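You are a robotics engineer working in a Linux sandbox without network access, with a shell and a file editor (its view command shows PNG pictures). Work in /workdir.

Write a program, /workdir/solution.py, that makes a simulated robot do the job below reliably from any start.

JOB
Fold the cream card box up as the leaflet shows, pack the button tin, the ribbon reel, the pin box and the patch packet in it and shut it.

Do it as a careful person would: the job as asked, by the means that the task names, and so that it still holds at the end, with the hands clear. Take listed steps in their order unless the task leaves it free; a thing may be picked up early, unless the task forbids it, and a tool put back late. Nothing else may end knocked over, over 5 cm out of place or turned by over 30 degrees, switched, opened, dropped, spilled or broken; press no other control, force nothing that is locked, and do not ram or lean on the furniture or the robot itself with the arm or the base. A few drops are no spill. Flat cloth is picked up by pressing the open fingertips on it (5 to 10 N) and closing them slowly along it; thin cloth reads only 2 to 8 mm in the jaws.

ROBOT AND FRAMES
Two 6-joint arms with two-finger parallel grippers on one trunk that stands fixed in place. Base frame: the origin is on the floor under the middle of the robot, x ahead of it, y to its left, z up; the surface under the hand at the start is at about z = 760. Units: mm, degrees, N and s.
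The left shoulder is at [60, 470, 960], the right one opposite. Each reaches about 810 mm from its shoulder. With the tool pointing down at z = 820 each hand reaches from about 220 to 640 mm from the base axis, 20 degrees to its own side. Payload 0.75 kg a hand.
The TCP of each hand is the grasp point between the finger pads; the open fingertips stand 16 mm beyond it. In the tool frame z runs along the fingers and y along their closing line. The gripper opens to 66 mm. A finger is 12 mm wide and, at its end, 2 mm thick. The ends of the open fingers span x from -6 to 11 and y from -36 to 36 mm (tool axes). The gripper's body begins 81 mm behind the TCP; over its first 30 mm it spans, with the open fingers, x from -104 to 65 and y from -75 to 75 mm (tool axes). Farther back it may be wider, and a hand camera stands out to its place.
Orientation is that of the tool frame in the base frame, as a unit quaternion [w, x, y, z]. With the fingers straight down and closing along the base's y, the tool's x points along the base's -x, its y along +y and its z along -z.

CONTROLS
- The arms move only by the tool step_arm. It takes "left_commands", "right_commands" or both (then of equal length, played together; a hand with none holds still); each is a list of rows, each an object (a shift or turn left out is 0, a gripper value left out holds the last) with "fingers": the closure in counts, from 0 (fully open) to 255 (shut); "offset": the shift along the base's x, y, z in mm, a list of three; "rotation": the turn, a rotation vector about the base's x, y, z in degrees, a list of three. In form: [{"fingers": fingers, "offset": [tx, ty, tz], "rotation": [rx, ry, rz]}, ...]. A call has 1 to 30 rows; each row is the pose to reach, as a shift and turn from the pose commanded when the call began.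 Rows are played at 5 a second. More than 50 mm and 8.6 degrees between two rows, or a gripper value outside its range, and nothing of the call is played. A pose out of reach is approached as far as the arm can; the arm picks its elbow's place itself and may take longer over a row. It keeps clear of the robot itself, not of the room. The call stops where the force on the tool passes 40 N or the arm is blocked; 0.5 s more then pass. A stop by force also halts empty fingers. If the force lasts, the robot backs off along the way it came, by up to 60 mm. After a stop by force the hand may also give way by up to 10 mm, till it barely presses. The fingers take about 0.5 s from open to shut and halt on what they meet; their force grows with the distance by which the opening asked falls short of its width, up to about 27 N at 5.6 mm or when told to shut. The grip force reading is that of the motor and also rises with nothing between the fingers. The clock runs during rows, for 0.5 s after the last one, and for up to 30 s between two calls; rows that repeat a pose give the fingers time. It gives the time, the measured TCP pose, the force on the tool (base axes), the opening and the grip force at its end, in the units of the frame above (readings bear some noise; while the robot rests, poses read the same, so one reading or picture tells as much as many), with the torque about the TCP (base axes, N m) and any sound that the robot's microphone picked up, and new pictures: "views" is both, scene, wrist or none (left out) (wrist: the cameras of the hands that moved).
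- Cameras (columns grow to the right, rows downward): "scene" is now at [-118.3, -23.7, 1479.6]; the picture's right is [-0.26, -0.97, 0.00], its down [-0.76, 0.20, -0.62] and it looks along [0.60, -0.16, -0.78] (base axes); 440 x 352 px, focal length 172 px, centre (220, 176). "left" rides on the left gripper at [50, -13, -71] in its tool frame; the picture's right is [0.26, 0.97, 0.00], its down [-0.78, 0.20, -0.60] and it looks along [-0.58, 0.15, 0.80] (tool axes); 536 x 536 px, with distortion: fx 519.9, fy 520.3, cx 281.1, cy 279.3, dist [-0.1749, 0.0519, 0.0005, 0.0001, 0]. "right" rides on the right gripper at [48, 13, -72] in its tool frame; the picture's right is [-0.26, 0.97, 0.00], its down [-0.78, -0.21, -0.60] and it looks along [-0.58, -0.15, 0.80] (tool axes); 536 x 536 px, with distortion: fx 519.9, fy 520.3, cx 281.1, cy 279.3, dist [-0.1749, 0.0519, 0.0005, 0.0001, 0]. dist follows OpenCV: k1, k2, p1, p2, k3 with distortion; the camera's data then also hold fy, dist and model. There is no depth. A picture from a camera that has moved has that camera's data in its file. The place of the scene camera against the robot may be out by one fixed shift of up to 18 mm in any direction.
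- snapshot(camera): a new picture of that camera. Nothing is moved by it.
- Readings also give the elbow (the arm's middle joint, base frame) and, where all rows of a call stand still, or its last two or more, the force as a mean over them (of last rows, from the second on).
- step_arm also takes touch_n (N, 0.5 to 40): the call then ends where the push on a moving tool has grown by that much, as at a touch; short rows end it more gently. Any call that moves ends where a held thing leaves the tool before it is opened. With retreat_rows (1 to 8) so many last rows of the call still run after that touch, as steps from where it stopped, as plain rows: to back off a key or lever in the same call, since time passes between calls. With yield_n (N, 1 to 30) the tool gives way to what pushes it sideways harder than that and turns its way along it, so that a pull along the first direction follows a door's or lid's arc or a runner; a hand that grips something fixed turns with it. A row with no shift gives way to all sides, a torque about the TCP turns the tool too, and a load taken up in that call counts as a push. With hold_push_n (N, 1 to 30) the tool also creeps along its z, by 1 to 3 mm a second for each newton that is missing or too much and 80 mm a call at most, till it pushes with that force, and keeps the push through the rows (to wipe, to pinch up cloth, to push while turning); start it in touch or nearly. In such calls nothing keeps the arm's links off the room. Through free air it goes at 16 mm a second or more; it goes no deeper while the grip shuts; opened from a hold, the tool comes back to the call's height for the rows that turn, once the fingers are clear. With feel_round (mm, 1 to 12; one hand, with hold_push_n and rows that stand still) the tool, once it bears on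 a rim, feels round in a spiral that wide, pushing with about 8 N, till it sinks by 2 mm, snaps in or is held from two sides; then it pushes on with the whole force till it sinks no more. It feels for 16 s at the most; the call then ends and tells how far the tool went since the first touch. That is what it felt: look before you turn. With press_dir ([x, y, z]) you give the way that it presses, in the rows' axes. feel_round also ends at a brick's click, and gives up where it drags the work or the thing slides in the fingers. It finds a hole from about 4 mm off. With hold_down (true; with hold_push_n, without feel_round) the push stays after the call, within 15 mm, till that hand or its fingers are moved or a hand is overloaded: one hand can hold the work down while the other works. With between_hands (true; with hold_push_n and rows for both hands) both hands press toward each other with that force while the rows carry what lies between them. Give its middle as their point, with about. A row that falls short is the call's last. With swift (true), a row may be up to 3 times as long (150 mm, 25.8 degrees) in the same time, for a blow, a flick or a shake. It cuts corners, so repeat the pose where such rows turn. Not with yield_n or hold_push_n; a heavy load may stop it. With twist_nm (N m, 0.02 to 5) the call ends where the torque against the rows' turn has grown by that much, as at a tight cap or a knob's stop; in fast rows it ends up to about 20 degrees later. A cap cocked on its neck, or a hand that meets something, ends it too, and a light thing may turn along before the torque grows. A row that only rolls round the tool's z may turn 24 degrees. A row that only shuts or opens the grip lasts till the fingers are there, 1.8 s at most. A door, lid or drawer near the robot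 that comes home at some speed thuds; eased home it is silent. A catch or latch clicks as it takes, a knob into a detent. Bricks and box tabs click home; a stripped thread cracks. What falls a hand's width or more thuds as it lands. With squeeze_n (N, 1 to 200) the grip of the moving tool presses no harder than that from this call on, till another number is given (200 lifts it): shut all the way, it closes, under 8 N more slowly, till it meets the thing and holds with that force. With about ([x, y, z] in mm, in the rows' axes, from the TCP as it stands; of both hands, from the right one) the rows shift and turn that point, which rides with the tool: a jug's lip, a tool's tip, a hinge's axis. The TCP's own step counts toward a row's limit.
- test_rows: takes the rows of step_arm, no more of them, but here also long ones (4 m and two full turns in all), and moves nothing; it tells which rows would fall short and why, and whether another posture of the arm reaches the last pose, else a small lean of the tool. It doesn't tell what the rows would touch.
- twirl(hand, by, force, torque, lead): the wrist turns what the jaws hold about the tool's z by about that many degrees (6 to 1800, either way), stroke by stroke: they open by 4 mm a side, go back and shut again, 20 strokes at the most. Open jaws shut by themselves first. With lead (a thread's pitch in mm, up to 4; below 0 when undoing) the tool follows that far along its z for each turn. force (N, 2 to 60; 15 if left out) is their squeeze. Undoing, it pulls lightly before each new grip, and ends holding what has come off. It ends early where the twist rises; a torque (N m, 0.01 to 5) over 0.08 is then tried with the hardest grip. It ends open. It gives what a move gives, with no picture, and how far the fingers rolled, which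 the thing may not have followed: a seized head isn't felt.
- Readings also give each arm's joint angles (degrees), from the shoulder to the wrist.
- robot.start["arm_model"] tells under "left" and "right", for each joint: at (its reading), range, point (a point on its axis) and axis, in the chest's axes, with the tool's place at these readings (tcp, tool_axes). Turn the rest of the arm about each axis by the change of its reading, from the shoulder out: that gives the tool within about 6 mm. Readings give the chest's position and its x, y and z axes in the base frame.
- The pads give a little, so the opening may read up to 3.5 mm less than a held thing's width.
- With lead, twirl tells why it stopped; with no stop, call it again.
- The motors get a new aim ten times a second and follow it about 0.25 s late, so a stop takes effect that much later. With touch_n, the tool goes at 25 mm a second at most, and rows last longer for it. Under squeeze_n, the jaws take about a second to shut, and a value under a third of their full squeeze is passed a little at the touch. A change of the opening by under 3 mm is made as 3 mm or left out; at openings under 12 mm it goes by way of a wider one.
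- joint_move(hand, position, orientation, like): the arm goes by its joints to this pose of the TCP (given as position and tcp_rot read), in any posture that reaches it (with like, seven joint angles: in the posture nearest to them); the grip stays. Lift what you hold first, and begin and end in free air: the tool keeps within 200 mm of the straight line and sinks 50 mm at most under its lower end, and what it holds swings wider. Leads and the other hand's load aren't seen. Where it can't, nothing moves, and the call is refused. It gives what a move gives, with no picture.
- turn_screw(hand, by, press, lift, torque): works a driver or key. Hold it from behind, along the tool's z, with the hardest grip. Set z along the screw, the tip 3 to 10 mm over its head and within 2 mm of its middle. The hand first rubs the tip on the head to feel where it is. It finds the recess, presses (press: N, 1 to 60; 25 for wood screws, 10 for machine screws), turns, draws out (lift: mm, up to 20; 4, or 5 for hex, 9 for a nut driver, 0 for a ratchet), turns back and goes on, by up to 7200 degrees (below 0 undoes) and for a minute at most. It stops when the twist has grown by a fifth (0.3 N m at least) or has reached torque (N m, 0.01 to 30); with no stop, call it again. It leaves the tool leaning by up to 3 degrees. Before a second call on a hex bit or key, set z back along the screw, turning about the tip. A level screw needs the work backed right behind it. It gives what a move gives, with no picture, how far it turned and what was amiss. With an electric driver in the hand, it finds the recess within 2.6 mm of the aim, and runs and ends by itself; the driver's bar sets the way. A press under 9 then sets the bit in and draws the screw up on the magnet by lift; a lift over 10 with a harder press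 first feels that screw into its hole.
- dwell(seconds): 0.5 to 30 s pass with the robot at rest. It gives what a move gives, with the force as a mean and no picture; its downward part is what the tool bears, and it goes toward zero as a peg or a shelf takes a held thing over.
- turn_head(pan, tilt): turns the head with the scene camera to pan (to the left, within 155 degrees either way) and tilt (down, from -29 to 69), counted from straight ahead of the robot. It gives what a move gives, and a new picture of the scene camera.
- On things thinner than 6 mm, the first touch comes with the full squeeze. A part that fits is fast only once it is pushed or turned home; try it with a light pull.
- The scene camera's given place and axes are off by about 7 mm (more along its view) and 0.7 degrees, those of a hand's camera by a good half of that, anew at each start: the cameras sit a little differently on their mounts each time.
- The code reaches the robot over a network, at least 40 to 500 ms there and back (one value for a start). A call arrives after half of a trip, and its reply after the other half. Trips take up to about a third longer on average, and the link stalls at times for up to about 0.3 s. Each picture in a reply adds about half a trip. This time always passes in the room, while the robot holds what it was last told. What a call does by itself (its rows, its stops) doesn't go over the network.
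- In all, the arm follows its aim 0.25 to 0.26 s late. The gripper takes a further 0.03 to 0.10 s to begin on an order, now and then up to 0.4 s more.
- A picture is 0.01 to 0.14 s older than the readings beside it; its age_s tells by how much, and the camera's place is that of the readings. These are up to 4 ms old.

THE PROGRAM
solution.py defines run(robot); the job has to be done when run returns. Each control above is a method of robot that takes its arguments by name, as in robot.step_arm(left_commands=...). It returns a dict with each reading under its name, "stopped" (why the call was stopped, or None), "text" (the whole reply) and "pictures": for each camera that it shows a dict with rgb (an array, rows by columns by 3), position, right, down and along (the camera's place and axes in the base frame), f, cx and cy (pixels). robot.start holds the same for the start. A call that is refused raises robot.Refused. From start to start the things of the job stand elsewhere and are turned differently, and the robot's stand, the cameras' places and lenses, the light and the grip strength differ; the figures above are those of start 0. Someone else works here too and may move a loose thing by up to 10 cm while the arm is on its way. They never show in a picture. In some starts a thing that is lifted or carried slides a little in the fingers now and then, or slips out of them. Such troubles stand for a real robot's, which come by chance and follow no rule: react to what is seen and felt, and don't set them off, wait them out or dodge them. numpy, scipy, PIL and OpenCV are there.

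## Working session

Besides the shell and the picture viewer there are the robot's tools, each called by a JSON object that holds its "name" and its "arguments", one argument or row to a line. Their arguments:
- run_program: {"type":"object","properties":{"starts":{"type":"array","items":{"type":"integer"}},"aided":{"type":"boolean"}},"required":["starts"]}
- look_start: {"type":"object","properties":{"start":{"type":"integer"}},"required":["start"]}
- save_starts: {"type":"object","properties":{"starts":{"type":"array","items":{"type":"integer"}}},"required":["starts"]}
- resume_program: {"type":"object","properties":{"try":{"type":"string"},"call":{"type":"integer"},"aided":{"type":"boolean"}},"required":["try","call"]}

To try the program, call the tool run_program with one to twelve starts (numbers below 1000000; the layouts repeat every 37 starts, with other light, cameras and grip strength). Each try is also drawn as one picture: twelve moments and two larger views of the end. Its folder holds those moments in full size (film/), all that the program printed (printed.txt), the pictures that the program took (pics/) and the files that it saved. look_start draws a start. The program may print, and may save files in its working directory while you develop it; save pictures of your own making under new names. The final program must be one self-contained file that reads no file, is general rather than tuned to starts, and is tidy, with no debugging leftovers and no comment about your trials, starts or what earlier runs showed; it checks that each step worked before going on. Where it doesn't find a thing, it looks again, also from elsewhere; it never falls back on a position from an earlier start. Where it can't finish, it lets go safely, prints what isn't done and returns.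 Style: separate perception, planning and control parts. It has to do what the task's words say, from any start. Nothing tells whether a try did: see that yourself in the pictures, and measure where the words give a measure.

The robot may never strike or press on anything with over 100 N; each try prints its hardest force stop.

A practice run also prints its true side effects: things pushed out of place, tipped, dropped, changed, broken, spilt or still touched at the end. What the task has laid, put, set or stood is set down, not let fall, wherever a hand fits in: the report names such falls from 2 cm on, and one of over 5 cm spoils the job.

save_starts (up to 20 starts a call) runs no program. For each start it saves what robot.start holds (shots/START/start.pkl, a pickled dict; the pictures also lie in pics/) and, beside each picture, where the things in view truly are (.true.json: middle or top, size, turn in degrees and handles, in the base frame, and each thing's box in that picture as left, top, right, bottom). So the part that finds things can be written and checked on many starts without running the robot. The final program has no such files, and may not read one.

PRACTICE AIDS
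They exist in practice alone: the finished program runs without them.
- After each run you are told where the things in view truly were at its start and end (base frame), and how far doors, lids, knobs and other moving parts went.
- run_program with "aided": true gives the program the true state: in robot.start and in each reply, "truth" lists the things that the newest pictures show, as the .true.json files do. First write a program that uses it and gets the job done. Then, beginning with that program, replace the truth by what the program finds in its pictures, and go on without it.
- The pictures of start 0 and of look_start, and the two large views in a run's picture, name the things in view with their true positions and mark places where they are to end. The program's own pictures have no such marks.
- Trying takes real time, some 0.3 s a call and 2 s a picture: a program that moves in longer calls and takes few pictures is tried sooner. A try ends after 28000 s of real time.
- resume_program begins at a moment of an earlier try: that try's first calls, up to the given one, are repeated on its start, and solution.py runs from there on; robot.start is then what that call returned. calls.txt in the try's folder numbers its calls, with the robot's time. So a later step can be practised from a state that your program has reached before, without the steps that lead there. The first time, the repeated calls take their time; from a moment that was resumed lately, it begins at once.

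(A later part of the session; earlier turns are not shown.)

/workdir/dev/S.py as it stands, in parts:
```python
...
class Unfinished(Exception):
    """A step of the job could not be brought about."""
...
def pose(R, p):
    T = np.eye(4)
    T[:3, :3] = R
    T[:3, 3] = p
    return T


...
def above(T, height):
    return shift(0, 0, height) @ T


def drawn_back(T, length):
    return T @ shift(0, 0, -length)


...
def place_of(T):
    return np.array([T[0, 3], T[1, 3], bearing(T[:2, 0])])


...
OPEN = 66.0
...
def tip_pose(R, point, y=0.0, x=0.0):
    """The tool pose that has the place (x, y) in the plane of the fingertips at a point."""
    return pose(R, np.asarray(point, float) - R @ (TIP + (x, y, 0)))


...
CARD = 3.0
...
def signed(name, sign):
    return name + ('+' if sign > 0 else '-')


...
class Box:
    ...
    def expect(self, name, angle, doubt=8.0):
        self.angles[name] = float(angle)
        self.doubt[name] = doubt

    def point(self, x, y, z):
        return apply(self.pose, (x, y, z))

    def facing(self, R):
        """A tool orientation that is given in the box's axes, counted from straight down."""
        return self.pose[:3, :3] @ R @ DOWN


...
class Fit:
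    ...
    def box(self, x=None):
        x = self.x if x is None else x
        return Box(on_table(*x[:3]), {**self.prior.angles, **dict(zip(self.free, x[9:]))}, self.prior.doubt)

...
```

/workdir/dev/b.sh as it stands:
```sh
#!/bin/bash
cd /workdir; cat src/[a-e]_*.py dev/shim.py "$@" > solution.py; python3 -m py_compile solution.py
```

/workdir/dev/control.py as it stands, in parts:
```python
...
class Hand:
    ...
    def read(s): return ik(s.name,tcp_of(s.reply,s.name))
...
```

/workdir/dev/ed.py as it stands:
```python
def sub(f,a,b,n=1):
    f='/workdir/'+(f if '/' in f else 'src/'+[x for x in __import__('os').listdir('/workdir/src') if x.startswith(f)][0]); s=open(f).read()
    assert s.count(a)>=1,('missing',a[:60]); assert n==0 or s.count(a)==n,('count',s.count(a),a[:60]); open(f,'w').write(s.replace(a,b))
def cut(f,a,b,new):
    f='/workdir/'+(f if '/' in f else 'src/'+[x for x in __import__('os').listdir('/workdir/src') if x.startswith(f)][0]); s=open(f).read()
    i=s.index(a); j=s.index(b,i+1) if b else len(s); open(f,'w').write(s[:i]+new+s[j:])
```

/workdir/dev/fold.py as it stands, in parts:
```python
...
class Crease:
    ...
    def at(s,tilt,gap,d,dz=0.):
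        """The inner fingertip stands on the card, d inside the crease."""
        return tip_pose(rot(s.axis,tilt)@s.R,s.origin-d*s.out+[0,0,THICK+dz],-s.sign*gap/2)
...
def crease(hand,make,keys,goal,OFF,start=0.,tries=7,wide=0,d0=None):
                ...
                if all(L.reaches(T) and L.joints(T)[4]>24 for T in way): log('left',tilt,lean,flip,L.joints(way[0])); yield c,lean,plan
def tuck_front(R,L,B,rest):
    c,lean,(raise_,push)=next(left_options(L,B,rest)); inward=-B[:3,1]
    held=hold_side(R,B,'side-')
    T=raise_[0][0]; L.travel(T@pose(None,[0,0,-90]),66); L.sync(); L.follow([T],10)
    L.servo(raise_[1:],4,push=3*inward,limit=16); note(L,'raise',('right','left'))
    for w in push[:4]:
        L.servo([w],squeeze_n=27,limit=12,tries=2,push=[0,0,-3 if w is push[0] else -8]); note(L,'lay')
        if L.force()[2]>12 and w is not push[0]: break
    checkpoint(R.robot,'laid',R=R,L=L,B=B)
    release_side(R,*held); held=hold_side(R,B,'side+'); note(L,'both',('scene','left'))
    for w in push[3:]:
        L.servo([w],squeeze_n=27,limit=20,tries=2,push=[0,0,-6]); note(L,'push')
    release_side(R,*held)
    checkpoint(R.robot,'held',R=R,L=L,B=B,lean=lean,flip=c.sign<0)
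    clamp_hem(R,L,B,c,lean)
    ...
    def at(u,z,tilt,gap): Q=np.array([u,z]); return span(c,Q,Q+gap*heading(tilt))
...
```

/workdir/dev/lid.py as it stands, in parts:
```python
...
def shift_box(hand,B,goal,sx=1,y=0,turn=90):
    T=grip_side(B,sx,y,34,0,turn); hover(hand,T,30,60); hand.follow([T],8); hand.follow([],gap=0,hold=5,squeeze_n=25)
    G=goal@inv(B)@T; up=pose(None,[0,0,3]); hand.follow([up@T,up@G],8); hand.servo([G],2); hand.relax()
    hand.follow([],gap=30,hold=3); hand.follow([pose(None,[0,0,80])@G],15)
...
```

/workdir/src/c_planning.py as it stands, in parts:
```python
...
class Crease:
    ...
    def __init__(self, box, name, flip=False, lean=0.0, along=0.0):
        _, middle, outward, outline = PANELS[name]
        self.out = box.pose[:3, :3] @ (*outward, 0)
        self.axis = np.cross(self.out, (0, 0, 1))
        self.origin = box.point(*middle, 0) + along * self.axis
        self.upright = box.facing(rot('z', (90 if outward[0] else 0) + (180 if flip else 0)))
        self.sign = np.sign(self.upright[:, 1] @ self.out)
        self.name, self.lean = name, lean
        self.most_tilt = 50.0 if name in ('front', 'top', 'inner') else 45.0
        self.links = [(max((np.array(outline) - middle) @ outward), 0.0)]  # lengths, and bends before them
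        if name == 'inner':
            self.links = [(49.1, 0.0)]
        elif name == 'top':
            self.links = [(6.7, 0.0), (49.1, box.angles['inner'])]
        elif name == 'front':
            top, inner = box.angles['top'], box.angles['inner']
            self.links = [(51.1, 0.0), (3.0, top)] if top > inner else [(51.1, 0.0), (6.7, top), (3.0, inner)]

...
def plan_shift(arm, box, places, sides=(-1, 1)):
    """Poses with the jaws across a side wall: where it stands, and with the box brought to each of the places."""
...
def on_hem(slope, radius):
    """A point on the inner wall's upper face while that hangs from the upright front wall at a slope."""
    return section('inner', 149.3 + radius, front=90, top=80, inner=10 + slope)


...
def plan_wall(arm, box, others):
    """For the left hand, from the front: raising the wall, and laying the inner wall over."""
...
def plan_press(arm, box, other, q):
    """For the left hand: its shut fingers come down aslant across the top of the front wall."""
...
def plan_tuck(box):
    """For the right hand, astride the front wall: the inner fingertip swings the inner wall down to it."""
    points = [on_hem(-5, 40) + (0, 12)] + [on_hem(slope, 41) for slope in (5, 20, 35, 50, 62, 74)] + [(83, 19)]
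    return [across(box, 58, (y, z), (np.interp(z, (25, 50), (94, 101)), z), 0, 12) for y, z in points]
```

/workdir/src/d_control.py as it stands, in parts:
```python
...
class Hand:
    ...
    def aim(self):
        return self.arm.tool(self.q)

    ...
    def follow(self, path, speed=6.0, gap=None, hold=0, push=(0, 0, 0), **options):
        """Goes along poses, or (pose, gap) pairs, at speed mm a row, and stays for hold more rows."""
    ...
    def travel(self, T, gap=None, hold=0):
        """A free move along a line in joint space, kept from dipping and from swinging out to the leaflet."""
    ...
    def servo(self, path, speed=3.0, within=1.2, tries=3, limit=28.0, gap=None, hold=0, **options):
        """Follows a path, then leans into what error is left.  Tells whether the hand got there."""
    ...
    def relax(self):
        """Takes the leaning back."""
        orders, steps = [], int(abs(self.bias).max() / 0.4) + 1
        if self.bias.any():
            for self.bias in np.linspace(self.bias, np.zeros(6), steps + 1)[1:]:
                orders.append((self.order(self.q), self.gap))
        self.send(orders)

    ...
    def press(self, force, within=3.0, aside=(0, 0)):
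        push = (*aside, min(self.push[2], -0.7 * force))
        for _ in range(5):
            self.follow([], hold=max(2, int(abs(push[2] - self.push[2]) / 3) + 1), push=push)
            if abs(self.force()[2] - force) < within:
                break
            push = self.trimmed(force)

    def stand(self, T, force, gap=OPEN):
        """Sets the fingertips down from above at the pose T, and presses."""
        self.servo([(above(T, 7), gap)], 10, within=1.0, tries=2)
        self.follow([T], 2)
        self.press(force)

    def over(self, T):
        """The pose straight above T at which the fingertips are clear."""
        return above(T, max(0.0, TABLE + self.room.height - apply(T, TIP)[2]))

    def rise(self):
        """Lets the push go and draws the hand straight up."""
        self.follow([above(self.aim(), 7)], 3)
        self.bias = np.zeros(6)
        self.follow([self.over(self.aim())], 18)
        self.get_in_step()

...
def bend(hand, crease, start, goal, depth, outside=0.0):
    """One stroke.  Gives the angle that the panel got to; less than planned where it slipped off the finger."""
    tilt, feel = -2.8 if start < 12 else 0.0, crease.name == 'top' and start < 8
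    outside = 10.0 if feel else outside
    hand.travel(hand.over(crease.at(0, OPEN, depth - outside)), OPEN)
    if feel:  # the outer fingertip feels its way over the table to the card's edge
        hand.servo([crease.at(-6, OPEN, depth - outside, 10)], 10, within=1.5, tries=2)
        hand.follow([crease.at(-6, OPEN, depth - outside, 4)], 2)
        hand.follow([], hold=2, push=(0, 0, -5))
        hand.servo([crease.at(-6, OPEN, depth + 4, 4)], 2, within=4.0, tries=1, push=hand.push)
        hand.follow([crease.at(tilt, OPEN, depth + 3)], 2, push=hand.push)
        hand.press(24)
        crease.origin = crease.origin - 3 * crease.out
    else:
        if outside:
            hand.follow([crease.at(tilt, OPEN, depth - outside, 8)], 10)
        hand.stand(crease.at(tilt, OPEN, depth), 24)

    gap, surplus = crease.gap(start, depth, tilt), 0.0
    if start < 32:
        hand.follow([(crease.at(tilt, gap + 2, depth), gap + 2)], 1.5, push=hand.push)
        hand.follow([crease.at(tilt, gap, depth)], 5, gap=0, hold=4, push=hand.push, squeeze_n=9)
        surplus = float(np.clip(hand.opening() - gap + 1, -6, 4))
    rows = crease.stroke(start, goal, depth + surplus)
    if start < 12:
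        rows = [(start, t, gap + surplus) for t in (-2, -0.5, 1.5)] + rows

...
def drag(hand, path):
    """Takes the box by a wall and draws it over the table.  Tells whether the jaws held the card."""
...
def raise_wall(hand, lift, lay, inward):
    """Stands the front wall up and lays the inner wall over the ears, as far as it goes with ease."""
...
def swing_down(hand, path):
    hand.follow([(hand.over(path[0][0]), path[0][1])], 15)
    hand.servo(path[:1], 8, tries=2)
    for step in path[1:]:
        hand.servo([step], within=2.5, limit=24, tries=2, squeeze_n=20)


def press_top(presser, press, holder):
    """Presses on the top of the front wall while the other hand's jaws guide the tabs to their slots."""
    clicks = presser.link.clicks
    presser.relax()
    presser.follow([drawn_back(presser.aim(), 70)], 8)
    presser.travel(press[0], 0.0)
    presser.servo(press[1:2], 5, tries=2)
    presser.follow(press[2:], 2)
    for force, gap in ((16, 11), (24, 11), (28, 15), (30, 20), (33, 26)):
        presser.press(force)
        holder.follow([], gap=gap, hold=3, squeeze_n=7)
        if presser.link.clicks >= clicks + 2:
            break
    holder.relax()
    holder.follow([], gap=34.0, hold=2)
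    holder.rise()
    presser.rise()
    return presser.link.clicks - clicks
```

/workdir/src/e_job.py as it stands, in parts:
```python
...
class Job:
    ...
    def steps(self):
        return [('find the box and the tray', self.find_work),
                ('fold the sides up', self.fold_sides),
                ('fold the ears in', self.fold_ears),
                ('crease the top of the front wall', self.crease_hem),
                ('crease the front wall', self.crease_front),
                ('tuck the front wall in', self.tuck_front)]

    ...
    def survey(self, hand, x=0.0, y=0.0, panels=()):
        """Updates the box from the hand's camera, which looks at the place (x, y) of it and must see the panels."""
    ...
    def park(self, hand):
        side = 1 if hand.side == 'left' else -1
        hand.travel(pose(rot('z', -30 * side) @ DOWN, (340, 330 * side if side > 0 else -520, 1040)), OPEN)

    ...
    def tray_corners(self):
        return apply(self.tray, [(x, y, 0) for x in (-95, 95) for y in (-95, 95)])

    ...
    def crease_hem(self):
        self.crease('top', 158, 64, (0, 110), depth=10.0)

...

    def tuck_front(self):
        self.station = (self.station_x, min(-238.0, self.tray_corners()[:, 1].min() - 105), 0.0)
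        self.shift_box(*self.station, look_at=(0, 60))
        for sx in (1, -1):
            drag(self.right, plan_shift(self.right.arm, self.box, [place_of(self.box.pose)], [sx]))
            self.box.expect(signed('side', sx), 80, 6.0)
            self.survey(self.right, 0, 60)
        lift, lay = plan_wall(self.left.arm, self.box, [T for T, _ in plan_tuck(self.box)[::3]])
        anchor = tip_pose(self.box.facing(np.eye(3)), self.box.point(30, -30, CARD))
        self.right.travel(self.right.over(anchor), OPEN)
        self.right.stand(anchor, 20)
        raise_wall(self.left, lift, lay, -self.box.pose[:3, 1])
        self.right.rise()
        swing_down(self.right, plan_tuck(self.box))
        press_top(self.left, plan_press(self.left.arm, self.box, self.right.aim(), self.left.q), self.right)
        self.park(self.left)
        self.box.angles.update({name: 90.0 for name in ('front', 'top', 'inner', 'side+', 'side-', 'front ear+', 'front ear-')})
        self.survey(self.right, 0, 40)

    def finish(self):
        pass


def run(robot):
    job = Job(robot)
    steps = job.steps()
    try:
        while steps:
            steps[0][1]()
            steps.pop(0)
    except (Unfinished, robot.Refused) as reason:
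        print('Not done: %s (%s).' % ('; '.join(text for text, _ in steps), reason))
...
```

```bash
cd /workdir/dev; cat > p1.py <<'E'
from ed import *
cut('d',"    tilt, feel = ","    gap, surplus","""    tilt = -2.8 if start < 12 else 0.0
    hand.travel(hand.over(crease.at(0, OPEN, depth - outside)), OPEN)
    if outside:
        hand.follow([crease.at(tilt, OPEN, depth - outside, 8)], 10)
    hand.stand(crease.at(tilt, OPEN, depth), 24)

""")
cut('d',"def press_top","@@END","") if False else None
s=open('/workdir/src/d_control.py').read()
s=s[:s.index('def press_top')]+'''def press_top(presser, press, holder, inward):
    """Presses on the top of the front wall while the other hand's jaws work the tabs over their slots.

    Tells whether they were heard to click.
    """
    clicks = presser.link.clicks
    presser.relax()
    presser.follow([drawn_back(presser.aim(), 70)], 8)
    presser.travel(press[0], 0.0)
    presser.servo(press[1:2], 5, tries=2)
    presser.follow(press[2:], 2)
    for force in (26, 29, 31, 33, 34):
        holder.follow([], gap=13.0, hold=2)
        if presser.link.clicks >= clicks + 2:
            break
        presser.press(force, within=2.0, aside=0.4 * force * inward[:2])
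        holder.follow([], gap=0.0, hold=5, squeeze_n=20)
    holder.follow([], gap=34.0, hold=2)
    holder.relax()
    holder.rise()
    presser.rise()
    return presser.link.clicks > clicks
'''
open('/workdir/src/d_control.py','w').write(s)
sub('d','''        self.follow([above(self.aim(), 7)], 3)
''','''        self.follow([], hold=max(0, int(abs(self.push).max() / 3) - 4))
        self.follow([above(self.aim(), 7)], 3)
''')
sub('c','''        elif name == 'top':
            self.links = [(6.7, 0.0), (49.1, box.angles['inner'])]
''','')
sub('c',"('front', 'top', 'inner')","('front', 'inner')")
sub('c',"front=90, top=80, inner=10 + slope","front=90, top=20, inner=70 + slope")
sub('e',"self.crease('top', 158, 64, (0, 110), depth=10.0)","self.crease('inner', 150, 62, (0, 110))")
sub('e',"crease the top of the front wall","crease the inner wall")
cut('e',"    def tuck_front","    def finish",'''    def tuck_front(self):
        self.station = (self.station_x, min(-238.0, self.tray_corners()[:, 1].min() - 105), 0.0)
        for _ in range(3):
            self.shift_box(*self.station, look_at=(0, 60))
            for sx in (1, -1):
                if self.box.angles[signed('side', sx)] < 80:  # a pinch stands it up again
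                    drag(self.right, plan_shift(self.right.arm, self.box, [place_of(self.box.pose)], [sx]))
                    self.box.expect(signed('side', sx), 81, 6.0)
                    self.survey(self.right, 0, 60)
            inward, tuck = -self.box.pose[:3, 1], plan_tuck(self.box)
            lift, lay = plan_wall(self.left.arm, self.box, [T for T, _ in tuck[::3]])
            anchor = tip_pose(self.box.facing(np.eye(3)), self.box.point(30, -30, CARD))
            self.right.travel(self.right.over(anchor), OPEN)
            self.right.stand(anchor, 20)
            raise_wall(self.left, lift, lay, inward)
            self.right.rise()
            swing_down(self.right, tuck)
            clicked = press_top(self.left, plan_press(self.left.arm, self.box, tuck[-1][0], self.left.q),
                                self.right, inward)
            self.park(self.left)
            for name in ('side+', 'side-', 'front ear+', 'front ear-'):
                self.box.expect(name, 89 if clicked else 83, 2.0)
            self.box.expect('front', 90 if clicked else 51)
            self.box.expect('top', 82 if clicked else 35, 2.0)
            self.box.expect('inner', 97 if clicked else 78, 2.0)
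            self.survey(self.right, 0, 40, panels=['front'])
            if self.box.angles['front'] > 78:
                return
        raise Unfinished('its tabs do not stay in their slots')

''')
E
python3 p1.py; cd ..; dev/b.sh; cat dev/lid.py; grep -n "wing" dev/fold.py | head -20
```

```text
def fresh(robot,old):
    h=Hand(robot,old.name); h.cal=old.cal; h.calibrated=True; h.gap=h.opening(); return h
def grip_side(B,sx,y,z,lean=0.,turn=90):
    """Jaws across a side wall; the hand leans toward the front by lean."""
    return tip_pose(B[:3,:3]@rot('x',-lean)@rot('z',turn)@DOWN,apply(B,[sx*96.8,y,z]))
def shift_box(hand,B,goal,sx=1,y=0,turn=90):
    T=grip_side(B,sx,y,34,0,turn); hover(hand,T,30,60); hand.follow([T],8); hand.follow([],gap=0,hold=5,squeeze_n=25)
    G=goal@inv(B)@T; up=pose(None,[0,0,3]); hand.follow([up@T,up@G],8); hand.servo([G],2); hand.relax()
    hand.follow([],gap=30,hold=3); hand.follow([pose(None,[0,0,80])@G],15)
def flap_grip(B,b1,b2,f,turn=0,depth=13):
    F=B@frames(dict(back=b1,lid=b2,flap=f))['flap']
    return tip_pose(F[:3,:3]@rot('x',90)@rot('z',turn)@DOWN,apply(F,[0,-358.6+depth,1.5]))
def lid_push(B,b1,b2,direction,s=150,x=0,out=0.):
    F=B@frames(dict(back=b1,lid=b2))['lid']
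    return tip_pose(B[:3,:3]@rot('x',90-direction)@DOWN,apply(F,[x,-142.7-s,-out]))
def lid_span(B,b1,b2,s0=14,gap=66,lift=0.,out=0.):
    """Both fingertips on the lid's outer face, one by its crease."""
    F=B@frames(dict(back=b1,lid=b2))['lid']
    return tip_pose(F[:3,:3]@rot('x',180+lift)@rot('z',180)@DOWN,apply(F,[0,-142.7-s0,-out]),-gap/2)
def duet(a,path_a,b,path_b,push_a=(0,0,0),push_b=(0,0,0),**opt):
    """One row for each pair of poses."""
    rows={}; last={}
    for h,path,push in ((a,path_a,push_a),(b,path_b,push_b)):
        h.push=np.array(push,float); Ts=[h.order(h.joints(T),h.push) for T in path]; last[h]=Ts[-1]
        rows[h.name+'_commands']=[dict(offset=[float(v) for v in T[:3,3]-h.cmd[:3,3]],rotation=[float(v) for v in rotvec(T[:3,:3]@h.cmd[:3,:3].T)],fingers=counts(h.gap)) for T in Ts]
    r=a.robot.step_arm(**rows,**opt)
    for h in (a,b): h.reply=r; h.cmd=last[h]
    trace(a)
    if r['stopped']: log('STOP duet',r['stopped'][:80])
def wing_point(B,b1,b2,sx,angle,s,w,out=0.):
    n='wing+' if sx>0 else 'wing-'
    return apply(B@frames({'back':b1,'lid':b2,n:angle})[n],[sx*(91.5+w),-142.7-s,1.5-out])
def wing_grip(B,b1,b2,pitch,angle=94): return tip_pose(B[:3,:3]@rot('x',pitch-90)@rot('z',-90)@DOWN,wing_point(B,b1,b2,-1,angle,132,17))
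def wing_push(B,b1,b2,angle,lean=29,out=0.): return tip_pose(B[:3,:3]@rot("y",lean)@DOWN,wing_point(B,b1,b2,1,angle,115,40,5+out))
def across(B,x,rear,front,turn=0,lean=0.):
    """Pose and gap with the fingertips at two points (y, z) of the box's cross section."""
    d=np.subtract(front,rear); mid=np.add(front,rear)/2
    return tip_pose(B[:3,:3]@rot('x',np.degrees(np.arctan2(d[1],d[0])))@rot('y',lean)@rot('z',turn)@DOWN,apply(B,[x,*mid])),float(np.linalg.norm(d))
def section(name,y,out=0.,**ang): return apply(frames(ang)[name],[0,y,-out])[1:]
def back_hold(B,b1,e,out=0.):
    a=dict(back=b1,lid=180-e-b1); rear=section('back',-130,out,**a); 
    return across(B,20,rear,section('lid',-142.7-50,out,**a))
def flap_push(B,e,f,turn,lean,out=0.,tilt=48,gap=30):
    P=section('flap',-316-25,out,back=89,lid=91-e,flap=f)
    return across(B,-35,P+gap*heading(180-tilt),P,turn,lean)
def corner_span(B,sx,inner,outer,z,flip):
    """Fingertips at two points (outward, forward) from a back ear's crease."""
    P,Q=[np.array([sx*(96.5+u),v-88.4,z]) for u,v in (inner,outer)]; d=Q-P
    return tip_pose(B[:3,:3]@rot('z',np.degrees(np.arctan2(d[1],d[0]))+(90 if flip else -90))@DOWN,apply(B,(P+Q)/2)),min(66.,float(np.linalg.norm(d)))
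def set_ear(hand,B,sx):
    way=[((-27,-30),(27,8)),((-33,-8),(24,20)),((-32,10),(14,27)),((-25,23),(4,31)),((-16,30),(1.5,33)),((-10,32),(1.5,33))]
    path=lambda flip,z=28:[corner_span(B,sx,*w,z,flip) for w in way]
    flip=min((False,True),key=lambda f:max(abs(hand.joints(T)[5]) for T,_ in path(f))); P=path(flip)
    hand.travel(path(flip,110)[0][0],66); hand.follow(P[:1],10); note(hand,'down')
    hand.follow(P[1:4],5,squeeze_n=25); note(hand,'swept',('right',)); hand.follow(P[4:],3,hold=3); note(hand,'pinched',('right',))
    hand.follow(P[3::-1][:3],6); hand.follow([path(flip,110)[1]],12); note(hand,'up',('right',))
def behind(B,b1,b2,out=0.,x=0):
    lam=b1+b2; phi=np.interp(lam,[25,120,180],[40,50,80])
    return lid_push(B,b1,b2,phi,153,x,out+2+20*np.tan(np.radians(max(0,phi+23-lam))))
```

{"name": "run_program", "arguments": {
  "starts": [3,7,30],
  "aided": true
}}

```text
start 3: the program ran to its end; ended at 611 s after 293 calls; force stops 3, the hardest at 44 N; side effects: none; picture: runs/071_start3/film.png
truly, at the start (base frame, mm): cream card box middle [382.0, -309.0, 761.0], turned -178.0 degrees; button tin middle [350.0, 54.0, 774.0], turned 126.0 degrees; cream card box inside top [382.0, -310.0, 763.0], turned -178.0 degrees; ribbon reel middle [370.0, 174.0, 774.0], turned 126.0 degrees; pin box middle [300.0, 124.0, 773.0], turned 126.0 degrees; patch packet middle [420.0, 104.0, 774.0], turned 126.0 degrees; cream card box front wall middle [377.0, -191.0, 761.0], turned to -0.0 degrees (shut 90.0, open 0.0); cream card box wall top middle [375.0, -163.0, 761.0], turned to -0.0 degrees (shut 90.0, open 0.0); cream card box inner wall middle [374.0, -134.0, 761.0], turned to 0.0 degrees (shut 90.0, open 0.0); cream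 card box right front ear middle [255.0, -196.0, 761.0], turned to 0.0 degrees (shut 90.0, open 0.0); cream card box left front ear middle [499.0, -186.0, 761.0], turned to -0.0 degrees (shut 90.0, open 0.0); cream card box right side middle [260.0, -314.0, 761.0], turned to 0.0 degrees (shut 90.0, open 0.0); wooden tray middle [360.0, 114.0, 766.0], turned 126.0 degrees; cream card box left side middle [504.0, -303.0, 761.0], turned to -0.0 degrees (shut 90.0, open 0.0); cream card box back wall middle [387.0, -426.0, 761.0], turned to -0.0 degrees (shut 90.0, open 0.0); cream card box right back ear middle [265.0, -430.0, 761.0], turned to 0.0 degrees (shut 90.0, open 0.0)
truly, at the end (base frame, mm): cream card box middle [391.0, -247.0, 762.0], turned 179.0 degrees; button tin middle [350.0, 54.0, 774.0], turned 126.0 degrees; cream card box inside top [391.0, -249.0, 763.0], turned 179.0 degrees; ribbon reel middle [370.0, 174.0, 774.0], turned 126.0 degrees; pin box middle [300.0, 124.0, 773.0], turned 126.0 degrees; patch packet middle [420.0, 104.0, 774.0], turned 126.0 degrees; cream card box left back ear middle [469.0, -342.0, 796.0], turned to 78.8 degrees (shut 90.0, open 0.0); cream card box left side middle [497.0, -249.0, 785.0], turned to 68.4 degrees (shut 90.0, open 0.0); cream card box left front ear middle [472.0, -152.0, 796.0], turned to 74.0 degrees (shut 90.0, open 0.0); cream card box right back ear middle [310.0, -341.0, 795.0], turned to 76.1 degrees (shut 90.0, open 0.0); blue shorts middle [319.0, 391.0, 791.0], its own corners (two of the hem, then the upper outer ends) [[270.0, 407.0, 761.0], [312.0, 291.0, 761.0], [353.0, 340.0, 761.0], [350.0, 385.0, 761.0]], the middle of its top edge [412.0, 421.0, 765.0], 26% lying open; cream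 card box right side middle [286.0, -246.0, 786.0], turned to 69.6 degrees (shut 90.0, open 0.0); cream card box right front ear middle [314.0, -151.0, 795.0], turned to 75.7 degrees (shut 90.0, open 0.0); cream card box back wall middle [389.0, -365.0, 761.0], turned to -0.0 degrees (shut 90.0, open 0.0); cream card box front wall middle [393.0, -130.0, 762.0], turned to 0.2 degrees (shut 90.0, open 0.0); cream card box wall top middle [394.0, -101.0, 762.0], turned to -0.0 degrees (shut 90.0, open 0.0)
truly, parts that move: cream card box front wall turns from 90 (shut) to 0 (open) degrees: -0 at the start, -0 to 0.2 on the way, 0.2 at the end; cream card box wall top turns from 90 (shut) to 0 (open) degrees: -0 at the start, -0 to -0 on the way, -0 at the end; cream card box inner wall turns from 90 (shut) to 0 (open) degrees: 0 at the start, 0 to 0 on the way, 0 at the end; cream card box right front ear turns from 90 (shut) to 0 (open) degrees: 0 at the start, -50.5 to 142.9 on the way, 75.7 at the end; cream card box left front ear turns from 90 (shut) to 0 (open) degrees: -0 at the start, -38.1 to 140.7 on the way, 74 at the end; cream card box right side turns from 90 (shut) to 0 (open) degrees: 0 at the start, 0 to 153.5 on the way, 69.6 at the end; cream card box left side turns from 90 (shut) to 0 (open) degrees: -0 at the start, -0 to 151.6 on the way, 68.4 at the end; cream card box back wall turns from 90 (shut) to 0 (open) degrees: -0 at the start, -0.6 to -0 on the way, -0 at the end
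FAIL the box is not seen as it should be

start 7: the program ran to its end; ended at 306 s after 158 calls; force stops 1, the hardest at 40 N; side effects: none; picture: runs/071_start7/film.png
truly, at the start (base frame, mm): cream card box middle [445.0, -350.0, 762.0], turned 180.0 degrees; button tin middle [412.0, 126.0, 774.0], turned -17.0 degrees; cream card box inside top [445.0, -352.0, 763.0], turned 180.0 degrees; ribbon reel middle [470.0, 18.0, 774.0], turned -17.0 degrees; pin box middle [495.0, 101.0, 773.0], turned -17.0 degrees; patch packet middle [387.0, 43.0, 774.0], turned -17.0 degrees; wooden tray middle [441.0, 72.0, 766.0], turned -17.0 degrees; cream card box right front ear middle [323.0, -233.0, 761.0], turned to 0.0 degrees (shut 90.0, open 0.0); cream card box front wall middle [445.0, -233.0, 761.0], turned to 0.0 degrees (shut 90.0, open 0.0); cream card box wall top middle [445.0, -204.0, 761.0], turned to -0.0 degrees (shut 90.0, open 0.0); cream card box inner wall middle [445.0, -176.0, 761.0], turned to -0.0 degrees (shut 90.0, open 0.0); cream card box right side middle [323.0, -350.0, 762.0], turned to 0.0 degrees (shut 90.0, open 0.0); cream card box left front ear middle [567.0, -233.0, 762.0], turned to 0.0 degrees (shut 90.0, open 0.0); cream card box right back ear middle [323.0, -467.0, 762.0], turned to -0.0 degrees (shut 90.0, open 0.0); cream card box left side middle [567.0, -350.0, 762.0], turned to 0.0 degrees (shut 90.0, open 0.0); blue shorts middle [369.0, 341.0, 791.0], its own corners (two of the hem, then the upper outer ends) [[320.0, 357.0, 761.0], [362.0, 241.0, 761.0], [403.0, 290.0, 761.0], [400.0, 335.0, 761.0]], the middle of its top edge [462.0, 371.0, 765.0], 26% lying open
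truly, at the end (base frame, mm): cream card box middle [407.0, -272.0, 762.0], turned 180.0 degrees; button tin middle [412.0, 126.0, 774.0], turned -17.0 degrees; cream card box inside top [407.0, -274.0, 763.0], turned 180.0 degrees; ribbon reel middle [470.0, 18.0, 774.0], turned -17.0 degrees; pin box middle [495.0, 101.0, 773.0], turned -17.0 degrees; patch packet middle [387.0, 43.0, 774.0], turned -17.0 degrees; cream card box right front ear middle [295.0, -157.0, 785.0], turned to -28.0 degrees (shut 90.0, open 0.0); cream card box right side middle [308.0, -271.0, 787.0], turned to 83.9 degrees (shut 90.0, open 0.0); cream card box right lid wing middle [294.0, -504.0, 762.0], turned to 0.3 degrees (shut 90.0, open 0.0); cream card box lid middle [406.0, -501.0, 762.0], turned to 0.1 degrees (shut 90.0, open 0.0); cream card box right back ear middle [294.0, -385.0, 785.0], turned to -28.0 degrees (shut 90.0, open 0.0); cream card box lid flap middle [406.0, -609.0, 762.0], turned to -0.0 degrees (shut 90.0, open 0.0); cream card box front wall middle [408.0, -155.0, 762.0], turned to 0.2 degrees (shut 90.0, open 0.0); cream card box back wall middle [407.0, -389.0, 762.0], turned to -0.0 degrees (shut 90.0, open 0.0); cream card box wall top middle [408.0, -126.0, 762.0], turned to 0.0 degrees (shut 90.0, open 0.0); cream card box inner wall middle [408.0, -97.0, 762.0], turned to 0.0 degrees (shut 90.0, open 0.0)
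truly, parts that move: cream card box right front ear turns from 90 (shut) to 0 (open) degrees: 0 at the start, -62.2 to 0 on the way, -28 at the end; cream card box front wall turns from 90 (shut) to 0 (open) degrees: 0 at the start, 0 to 0.2 on the way, 0.2 at the end; cream card box wall top turns from 90 (shut) to 0 (open) degrees: -0 at the start, -0 to -0 on the way, 0 at the end; cream card box inner wall turns from 90 (shut) to 0 (open) degrees: -0 at the start, -0 to -0 on the way, 0 at the end; cream card box right side turns from 90 (shut) to 0 (open) degrees: 0 at the start, 0 to 156 on the way, 83.9 at the end; cream card box left front ear turns from 90 (shut) to 0 (open) degrees: 0 at the start, 0 to 0.3 on the way, 0.3 at the end; cream card box right back ear turns from 90 (shut) to 0 (open) degrees: -0 at the start, -62.1 to -0 on the way, -28 at the end; cream card box left side turns from 90 (shut) to 0 (open) degrees: 0 at the start, 0 to 0.1 on the way, 0.1 at the end
FAIL the left hand's camera does not make out the blank

start 30: the program ran to its end; ended at 1113 s after 567 calls; force stops 3, the hardest at 42 N; side effects: none; picture: runs/071_start30/film.png
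truly, at the start (base frame, mm): cream card box middle [459.0, -405.0, 761.0], turned 173.0 degrees; button tin middle [427.0, -22.0, 774.0], turned 103.0 degrees; cream card box inside top [459.0, -407.0, 763.0], turned 173.0 degrees; ribbon reel middle [492.0, 81.0, 774.0], turned 103.0 degrees; pin box middle [408.0, 62.0, 773.0], turned 103.0 degrees; patch packet middle [511.0, -2.0, 774.0], turned 103.0 degrees; wooden tray middle [459.0, 30.0, 766.0], turned 103.0 degrees; cream card box right front ear middle [352.0, -274.0, 761.0], turned to -0.0 degrees (shut 90.0, open 0.0); cream card box front wall middle [473.0, -288.0, 761.0], turned to -0.0 degrees (shut 90.0, open 0.0); cream card box right side middle [338.0, -390.0, 761.0], turned to 0.0 degrees (shut 90.0, open 0.0); cream card box wall top middle [476.0, -260.0, 761.0], turned to -0.0 degrees (shut 90.0, open 0.0); cream card box inner wall middle [480.0, -232.0, 761.0], turned to -0.0 degrees (shut 90.0, open 0.0); blue shorts middle [419.0, 291.0, 791.0], its own corners (two of the hem, then the upper outer ends) [[370.0, 307.0, 761.0], [412.0, 192.0, 761.0], [453.0, 240.0, 761.0], [450.0, 285.0, 761.0]], the middle of its top edge [512.0, 321.0, 765.0], 26% lying open; cream card box right back ear middle [324.0, -506.0, 761.0], turned to 0.0 degrees (shut 90.0, open 0.0); cream card box left front ear middle [594.0, -303.0, 761.0], turned to -0.0 degrees (shut 90.0, open 0.0); cream card box back wall middle [445.0, -521.0, 761.0], turned to -0.0 degrees (shut 90.0, open 0.0)
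truly, at the end (base frame, mm): cream card box middle [404.0, -336.0, 762.0], turned -180.0 degrees; button tin middle [427.0, -22.0, 774.0], turned 103.0 degrees; cream card box inside top [404.0, -337.0, 763.0], turned -180.0 degrees; ribbon reel middle [492.0, 81.0, 774.0], turned 103.0 degrees; pin box middle [408.0, 62.0, 773.0], turned 103.0 degrees; patch packet middle [511.0, -2.0, 774.0], turned 103.0 degrees; cream card box right front ear middle [334.0, -242.0, 789.0], turned to 79.0 degrees (shut 90.0, open 0.0); cream card box inner wall middle [403.0, -179.0, 790.0], turned to 39.4 degrees (shut 90.0, open 0.0); cream card box wall top middle [403.0, -190.0, 764.0], turned to 31.0 degrees (shut 90.0, open 0.0); cream card box front wall middle [403.0, -218.0, 762.0], turned to 1.0 degrees (shut 90.0, open 0.0); cream card box left front ear middle [482.0, -240.0, 795.0], turned to 76.5 degrees (shut 90.0, open 0.0); cream card box right side middle [306.0, -336.0, 787.0], turned to 86.6 degrees (shut 90.0, open 0.0); blue shorts middle [419.0, 291.0, 791.0], its own corners (two of the hem, then the upper outer ends) [[370.0, 307.0, 761.0], [412.0, 192.0, 761.0], [453.0, 240.0, 761.0], [450.0, 285.0, 761.0]], the middle of its top edge [512.0, 321.0, 765.0], 26% lying open; cream card box left side middle [509.0, -335.0, 786.0], turned to 69.7 degrees (shut 90.0, open 0.0); cream card box left back ear middle [483.0, -430.0, 795.0], turned to 77.9 degrees (shut 90.0, open 0.0); cream card box back wall middle [404.0, -453.0, 762.0], turned to 0.0 degrees (shut 90.0, open 0.0)
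truly, parts that move: cream card box right front ear turns from 90 (shut) to 0 (open) degrees: -0 at the start, -41.8 to 148 on the way, 79 at the end; cream card box front wall turns from 90 (shut) to 0 (open) degrees: -0 at the start, -1 to 7.6 on the way, 1 at the end; cream card box right side turns from 90 (shut) to 0 (open) degrees: 0 at the start, 0 to 151.5 on the way, 86.6 at the end; cream card box wall top turns from 90 (shut) to 0 (open) degrees: -0 at the start, -0 to 58.7 on the way, 31 at the end; cream card box inner wall turns from 90 (shut) to 0 (open) degrees: -0 at the start, -0 to 75.7 on the way, 39.4 at the end; cream card box right back ear turns from 90 (shut) to 0 (open) degrees: 0 at the start, -41.7 to 122.2 on the way, 62.3 at the end; cream card box left front ear turns from 90 (shut) to 0 (open) degrees: -0 at the start, -44.3 to 143.1 on the way, 76.5 at the end; cream card box back wall turns from 90 (shut) to 0 (open) degrees: -0 at the start, -0.7 to 0.1 on the way, 0 at the end
FAIL the front springs back
```

```bash
cd /workdir; for d in runs/07[1-3]*; do echo $d; grep "CK\|FAIL\|STOP\|SOUND\|SHORT" $d/log.txt | cut -c1-170; done
```

```text
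runs/071_start3
CK find_work 72.5 
  STOP stopped in row 4 (right hand): the force on the tool passed its limit at 40 N (the reading
  STOP stopped in row 1 (right hand): the force on the tool passed its limit at 44 N (the reading
CK fold_sides 419.4 fe-=-30 fe+=-16 s-=83 s+=85 be-=-30 be+=-16
  STOP stopped in row 6 (right hand): the force on the tool passed its limit at 44 N (the reading
FAIL Unfinished('the box is not seen as it should be') [('fold_ears', 1467), ('survey', 1563), ('survey', 1372)]
runs/071_start30
CK find_work 65.2 
CK fold_sides 492.8 fe-=-23 s-=86 be-=-23 fe+=-19 s+=86 be+=-19
  STOP stopped in row 7 (right hand): the force on the tool passed its limit at 42 N (the reading
  STOP stopped in row 5 (right hand): the force on the tool passed its limit at 41 N (the reading
  STOP stopped in row 5 (right hand): the force on the tool passed its limit at 42 N (the reading
CK fold_ears 746.6 fe-=79 s-=75 be-=63 fe+=77 s+=70 be+=78
CK crease_hem 907.7 fe-=79 s-=87 top=31 inner=39 be-=62 fe+=77 s+=70 be+=78
FAIL Unfinished('the front springs back') [('crease_front', 1478), ('crease', 1448)]
runs/071_start7
CK find_work 73.7 be+=2
  STOP stopped in row 4 (right hand): the force on the tool passed its limit at 40 N (the reading
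FAIL Unfinished("the left hand's camera does not make out the blank") [('fold_sides', 1455), ('calibrate', 1571), ('calibrate', 1385)]
```

```bash
cd /workdir; for s in 3 7 30; do echo == $s; cut -c1-135 runs/071_start$s/log.txt | sed 's/stopped in//; s/: the force on the tool passed its limit//'; done
```

```text
== 3
 t63 cal right [-0.0 -0.1 -0.0 0.3 1.7 0.2 0.5 -0.2 -0.1 0.2 0.4 -4.5] [-6.9 0.6 0.7]
CK find_work 72.5 
 t76 r v11 [375 -307 3] [-7 2 1] 1.00/74 
  bend 0->45 d8 lean 0
 t106 r v12 [376 -306 3] [-6 2 0] 0.99/152 s-=20(-0 1.0)
  bend 20->75 d13 lean 0
 t140 r v13 [375 -307 3] [-6 1 0] 0.83/198 s-=37(-1 1.0)
  STOP  row 4 (right hand) at 40 N (the reading
  bend 35->110 d19 lean 0
 t167 r v14 [382 -305 4] [-4 1 0] 0.66/242 s-=68(-3 0.7)
  STOP  row 1 (right hand) at 44 N (the reading
  bend 65->162 d37 lean 0
 t202 r v15 [381 -303 4] [-7 2 0] 0.83/227 s-=83(-0 0.7)
 t219 r v16 [386 -252 -1] [-8 0 0] 0.84/153 
 t260 cal left [-0.8 -0.1 0.3 4.5 2.1 0.4 0.3 0.3 0.1 2.9 0.9 4.2] [-7.9 0.5 0.4]
 t280 r v27 [386 -253 -1] [-8 -1 0] 0.87/116 
  bend 0->50 d8 lean -9
 t313 r v28 [383 -254 -1] [-7 -0 0] 0.87/198 s+=23(-1 1.0)
  bend 23->83 d14 lean -9
 t351 r v29 [380 -254 -1] [-8 1 0] 0.88/232 s+=40(-2 0.9)
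  bend 38->153 d20 lean -9
 t383 r v30 [379 -254 -0] [-7 2 1] 0.85/299 s+=75(-1 0.8)
  bend 75->162 d45 lean -9
 t417 r v31 [377 -255 -0] [-6 2 1] 0.85/288 s+=85(-0 0.8)
CK fold_sides 419.4 fe-=-30 fe+=-16 s-=83 s+=85 be-=-30 be+=-16
 t452 r v32 [378 -254 -2] [-7 -0 0] 0.73/305 be+=79(-0 0.6)
 t487 r v33 [377 -259 -2] [-7 0 0] 0.78/264 fe+=74(+0 0.8)
  STOP  row 6 (right hand) at 44 N (the reading
 t528 r v35(x2) [366 -274 -6] [-8 1 -0] 0.80/344 fe-=76(+0 0.9) be-=-14(-11 0.1)
 t546 r v36 [388 -250 -0] [-6 0 1] 0.68/210 s-=83(-10 0.0)
 t611 r v41(x5) [381 -246 -1] [-10 1 0] 0.59/417 s-=70(+20 0.1) fe-=76(+4 0.7) be-=76(+6 0.2)
FAIL Unfinished('the box is not seen as it should be') [('fold_ears', 1467), ('survey', 1563), ('survey', 1372)]
END 611.0 fe-=76 fe+=74 s-=70 s+=68 be-=76 be+=79
== 7
 t65 cal right [0.0 -0.2 -0.1 -0.4 2.8 0.1 -0.2 -0.2 -0.1 -2.1 4.6 8.4] [-8.8 -2.4 -0.2]
CK find_work 73.7 be+=2
 t75 r v11 [438 -352 -0] [-7 -2 -0] 0.98/127 
  bend 0->50 d8 lean 0
 t112 r v12 [436 -351 -0] [-9 -1 -0] 0.93/208 s-=23(-1 1.0)
  bend 22->77 d13 lean 0
 t142 r v13 [436 -351 -0] [-9 -1 -0] 0.82/284 s-=37(-0 0.9)
  bend 37->152 d20 lean 0
 t170 r v14 [442 -350 0] [-7 -1 0] 0.76/234 s-=71(-2 0.6)
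  STOP  row 4 (right hand) at 40 N (the reading
  bend 69->144 d40 lean 0
 t222 r v19(x5) [446 -348 1] [-9 -1 -1] 0.75/160 s-=84(+8 0.6) fe-=-28(+28 0.0) be-=-28(+28 0.0)
 t245 r v20 [400 -274 -0] [-7 -2 -0] 0.65/162 s-=84(+19 0.4) fe-=-28(+28 0.4) be-=-28(+28 0.0)
FAIL Unfinished("the left hand's camera does not make out the blank") [('fold_sides', 1455), ('calibrate', 1571), ('calibrate', 1385)]
END 305.8 fe-=-28 s-=84 be-=-28 be+=1
== 30
 t56 cal right [0.0 -0.4 0.2 -0.4 -1.0 -1.7 -0.1 -0.2 -0.1 -2.1 -1.7 6.5] [2.8 -1.4 -0.0]
CK find_work 65.2 
 t68 r v11 [462 -405 -7] [3 -0 -0] 0.99/77 
  bend 0->50 d8 lean 0
 t99 r v12 [461 -405 -7] [3 0 0] 0.95/186 s-=23(-1 1.0)
  bend 22->77 d13 lean 0
 t130 r v13 [460 -404 -7] [3 1 0] 0.75/266 s-=39(-1 0.9)
  bend 38->153 d20 lean 0
 t163 r v14 [462 -404 -7] [3 -0 -1] 0.84/220 s-=74(-1 0.7)
  bend 73->162 d43 lean 0
 t265 r v15 [467 -404 -6] [3 1 -0] 0.82/230 s-=86(+0 0.7)
 t284 r v16 [409 -315 -0] [4 -1 -0] 0.94/159 
 t324 cal left [-0.4 -0.2 -0.1 1.1 1.4 -0.2 -0.4 -0.0 -0.1 3.5 0.9 3.2] [3.5 -0.6 -0.3]
 t344 r v27 [408 -315 -0] [3 -1 -0] 0.87/117 
  bend 0->50 d8 lean -16
 t374 r v28 [408 -314 -0] [5 1 -0] 0.74/238 s+=22(-0 0.8)
  bend 22->77 d13 lean -16
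 t413 r v29 [398 -317 0] [3 1 0] 0.84/240 s+=38(-0 1.0)
  bend 37->152 d20 lean -16
 t456 r v32(x3) [395 -317 0] [2 1 0] 0.82/274 s+=74(-0 0.9)
  bend 74->162 d44 lean -16
 t490 r v33 [393 -318 0] [3 -0 -1] 0.84/283 s+=86(-0 0.9)
CK fold_sides 492.8 fe-=-23 s-=86 be-=-23 fe+=-19 s+=86 be+=-19
 t524 r v34 [394 -315 -2] [2 -0 0] 0.78/311 be+=79(-0 0.6)
 t562 r v35 [394 -317 -2] [3 -0 0] 0.81/268 fe+=78(+0 0.8)
  STOP  row 7 (right hand) at 42 N (the reading
 t596 r v36 [388 -346 0] [2 -2 -1] 0.77/280 fe-=59(+1 0.7)
 t616 r v37 [413 -310 0] [7 -0 0] 0.68/273 s-=86(-10 0.4) fe-=58(+6 0.3) be-=-23(+4 0.3)
 t654 r v39(x2) [404 -315 0] [1 -2 0] 0.87/340 fe-=80(+1 0.7)
  STOP  row 5 (right hand) at 41 N (the reading
 t693 r v41(x2) [397 -291 1] [4 -3 0] 0.73/366 be-=60(+0 0.7)
 t710 r v42 [412 -310 0] [7 0 0] 0.69/284 s-=87(-10 0.5) fe-=80(+9 0.4)
  STOP  row 5 (right hand) at 42 N (the reading
 t744 r v43 [402 -289 -1] [5 -1 -0] 0.84/279 fe-=79(+9 0.0) be-=63(+1 0.6)
CK fold_ears 746.6 fe-=79 s-=75 be-=63 fe+=77 s+=70 be+=78
 t749 r v44 [401 -287 -2] [4 1 -1] 0.79/218 
 t764 r v45 [408 -313 0] [3 -1 0] 0.72/204 s-=87(-10 0.2) fe-=79(+6 0.2)
  bend 0->55 d10 lean 0
 t800 r v46 [405 -316 1] [2 -1 -0] 0.70/272 s-=87(-7 0.2) fe-=79(+5 0.3) top=13(-13 1.0) inner=0(+13 1.0)
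  bend 13->73 d11 lean 0
 t833 r v47 [405 -320 1] [4 -2 -0] 0.83/272 top=19(-19 1.0) inner=2(+20 1.0)
  bend 22->87 d15 lean 0
 t863 r v48 [403 -324 1] [4 -0 -0] 0.83/262 top=25(-25 0.9) inner=4(+27 1.0)
  bend 32->150 d18 lean 0
 t903 r v50(x2) [400 -331 1] [2 -1 -1] 0.77/356 top=31(-31 0.6) inner=39(+28 0.6)
CK crease_hem 907.7 fe-=79 s-=87 top=31 inner=39 be-=62 fe+=77 s+=70 be+=78
 t910 r v51 [400 -331 1] [2 -1 -1] 0.75/318 top=31(-31 0.6) inner=39(+27 0.6)
 t933 r v52 [408 -315 0] [3 -4 0] 0.82/300 top=31(-31 1.0) inner=39(+27 1.0)
  bend 0->50 d6 lean 0
 t966 r v53 [408 -333 0] [5 -2 -1] 0.72/356 front=0(+4 0.6) top=31(-31 0.8) inner=39(+27 0.8)
 t986 r v54 [408 -313 -0] [3 -2 -0] 0.82/292 top=31(-31 1.0) inner=39(+27 1.0)
  bend 1->46 d6 lean 0
 t1024 r v56(x2) [405 -330 -0] [2 -2 -0] 0.77/368 front=0(+0 0.8) top=31(-31 0.9) inner=39(+33 1.0)
 t1045 r v57 [408 -314 -0] [3 -3 -0] 0.83/292 top=31(-31 1.0) inner=39(+27 1.0)
  bend 1->51 d6 lean 0
 t1078 r v58 [411 -325 0] [6 -2 0] 0.72/364 front=1(+3 0.6) top=31(-31 0.8) inner=39(+29 0.8)
  bend 4->54 d6 lean 0
 t1112 r v59 [408 -337 -0] [4 -1 -0] 0.73/362 front=1(+4 0.6) top=31(-31 0.8) inner=39(+27 0.8)
FAIL Unfinished('the front springs back') [('crease_front', 1478), ('crease', 1448)]
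END 1112.5 fe-=79 front=1 s-=87 top=31 inner=39 be-=62 fe+=76 s+=70 be+=78
```

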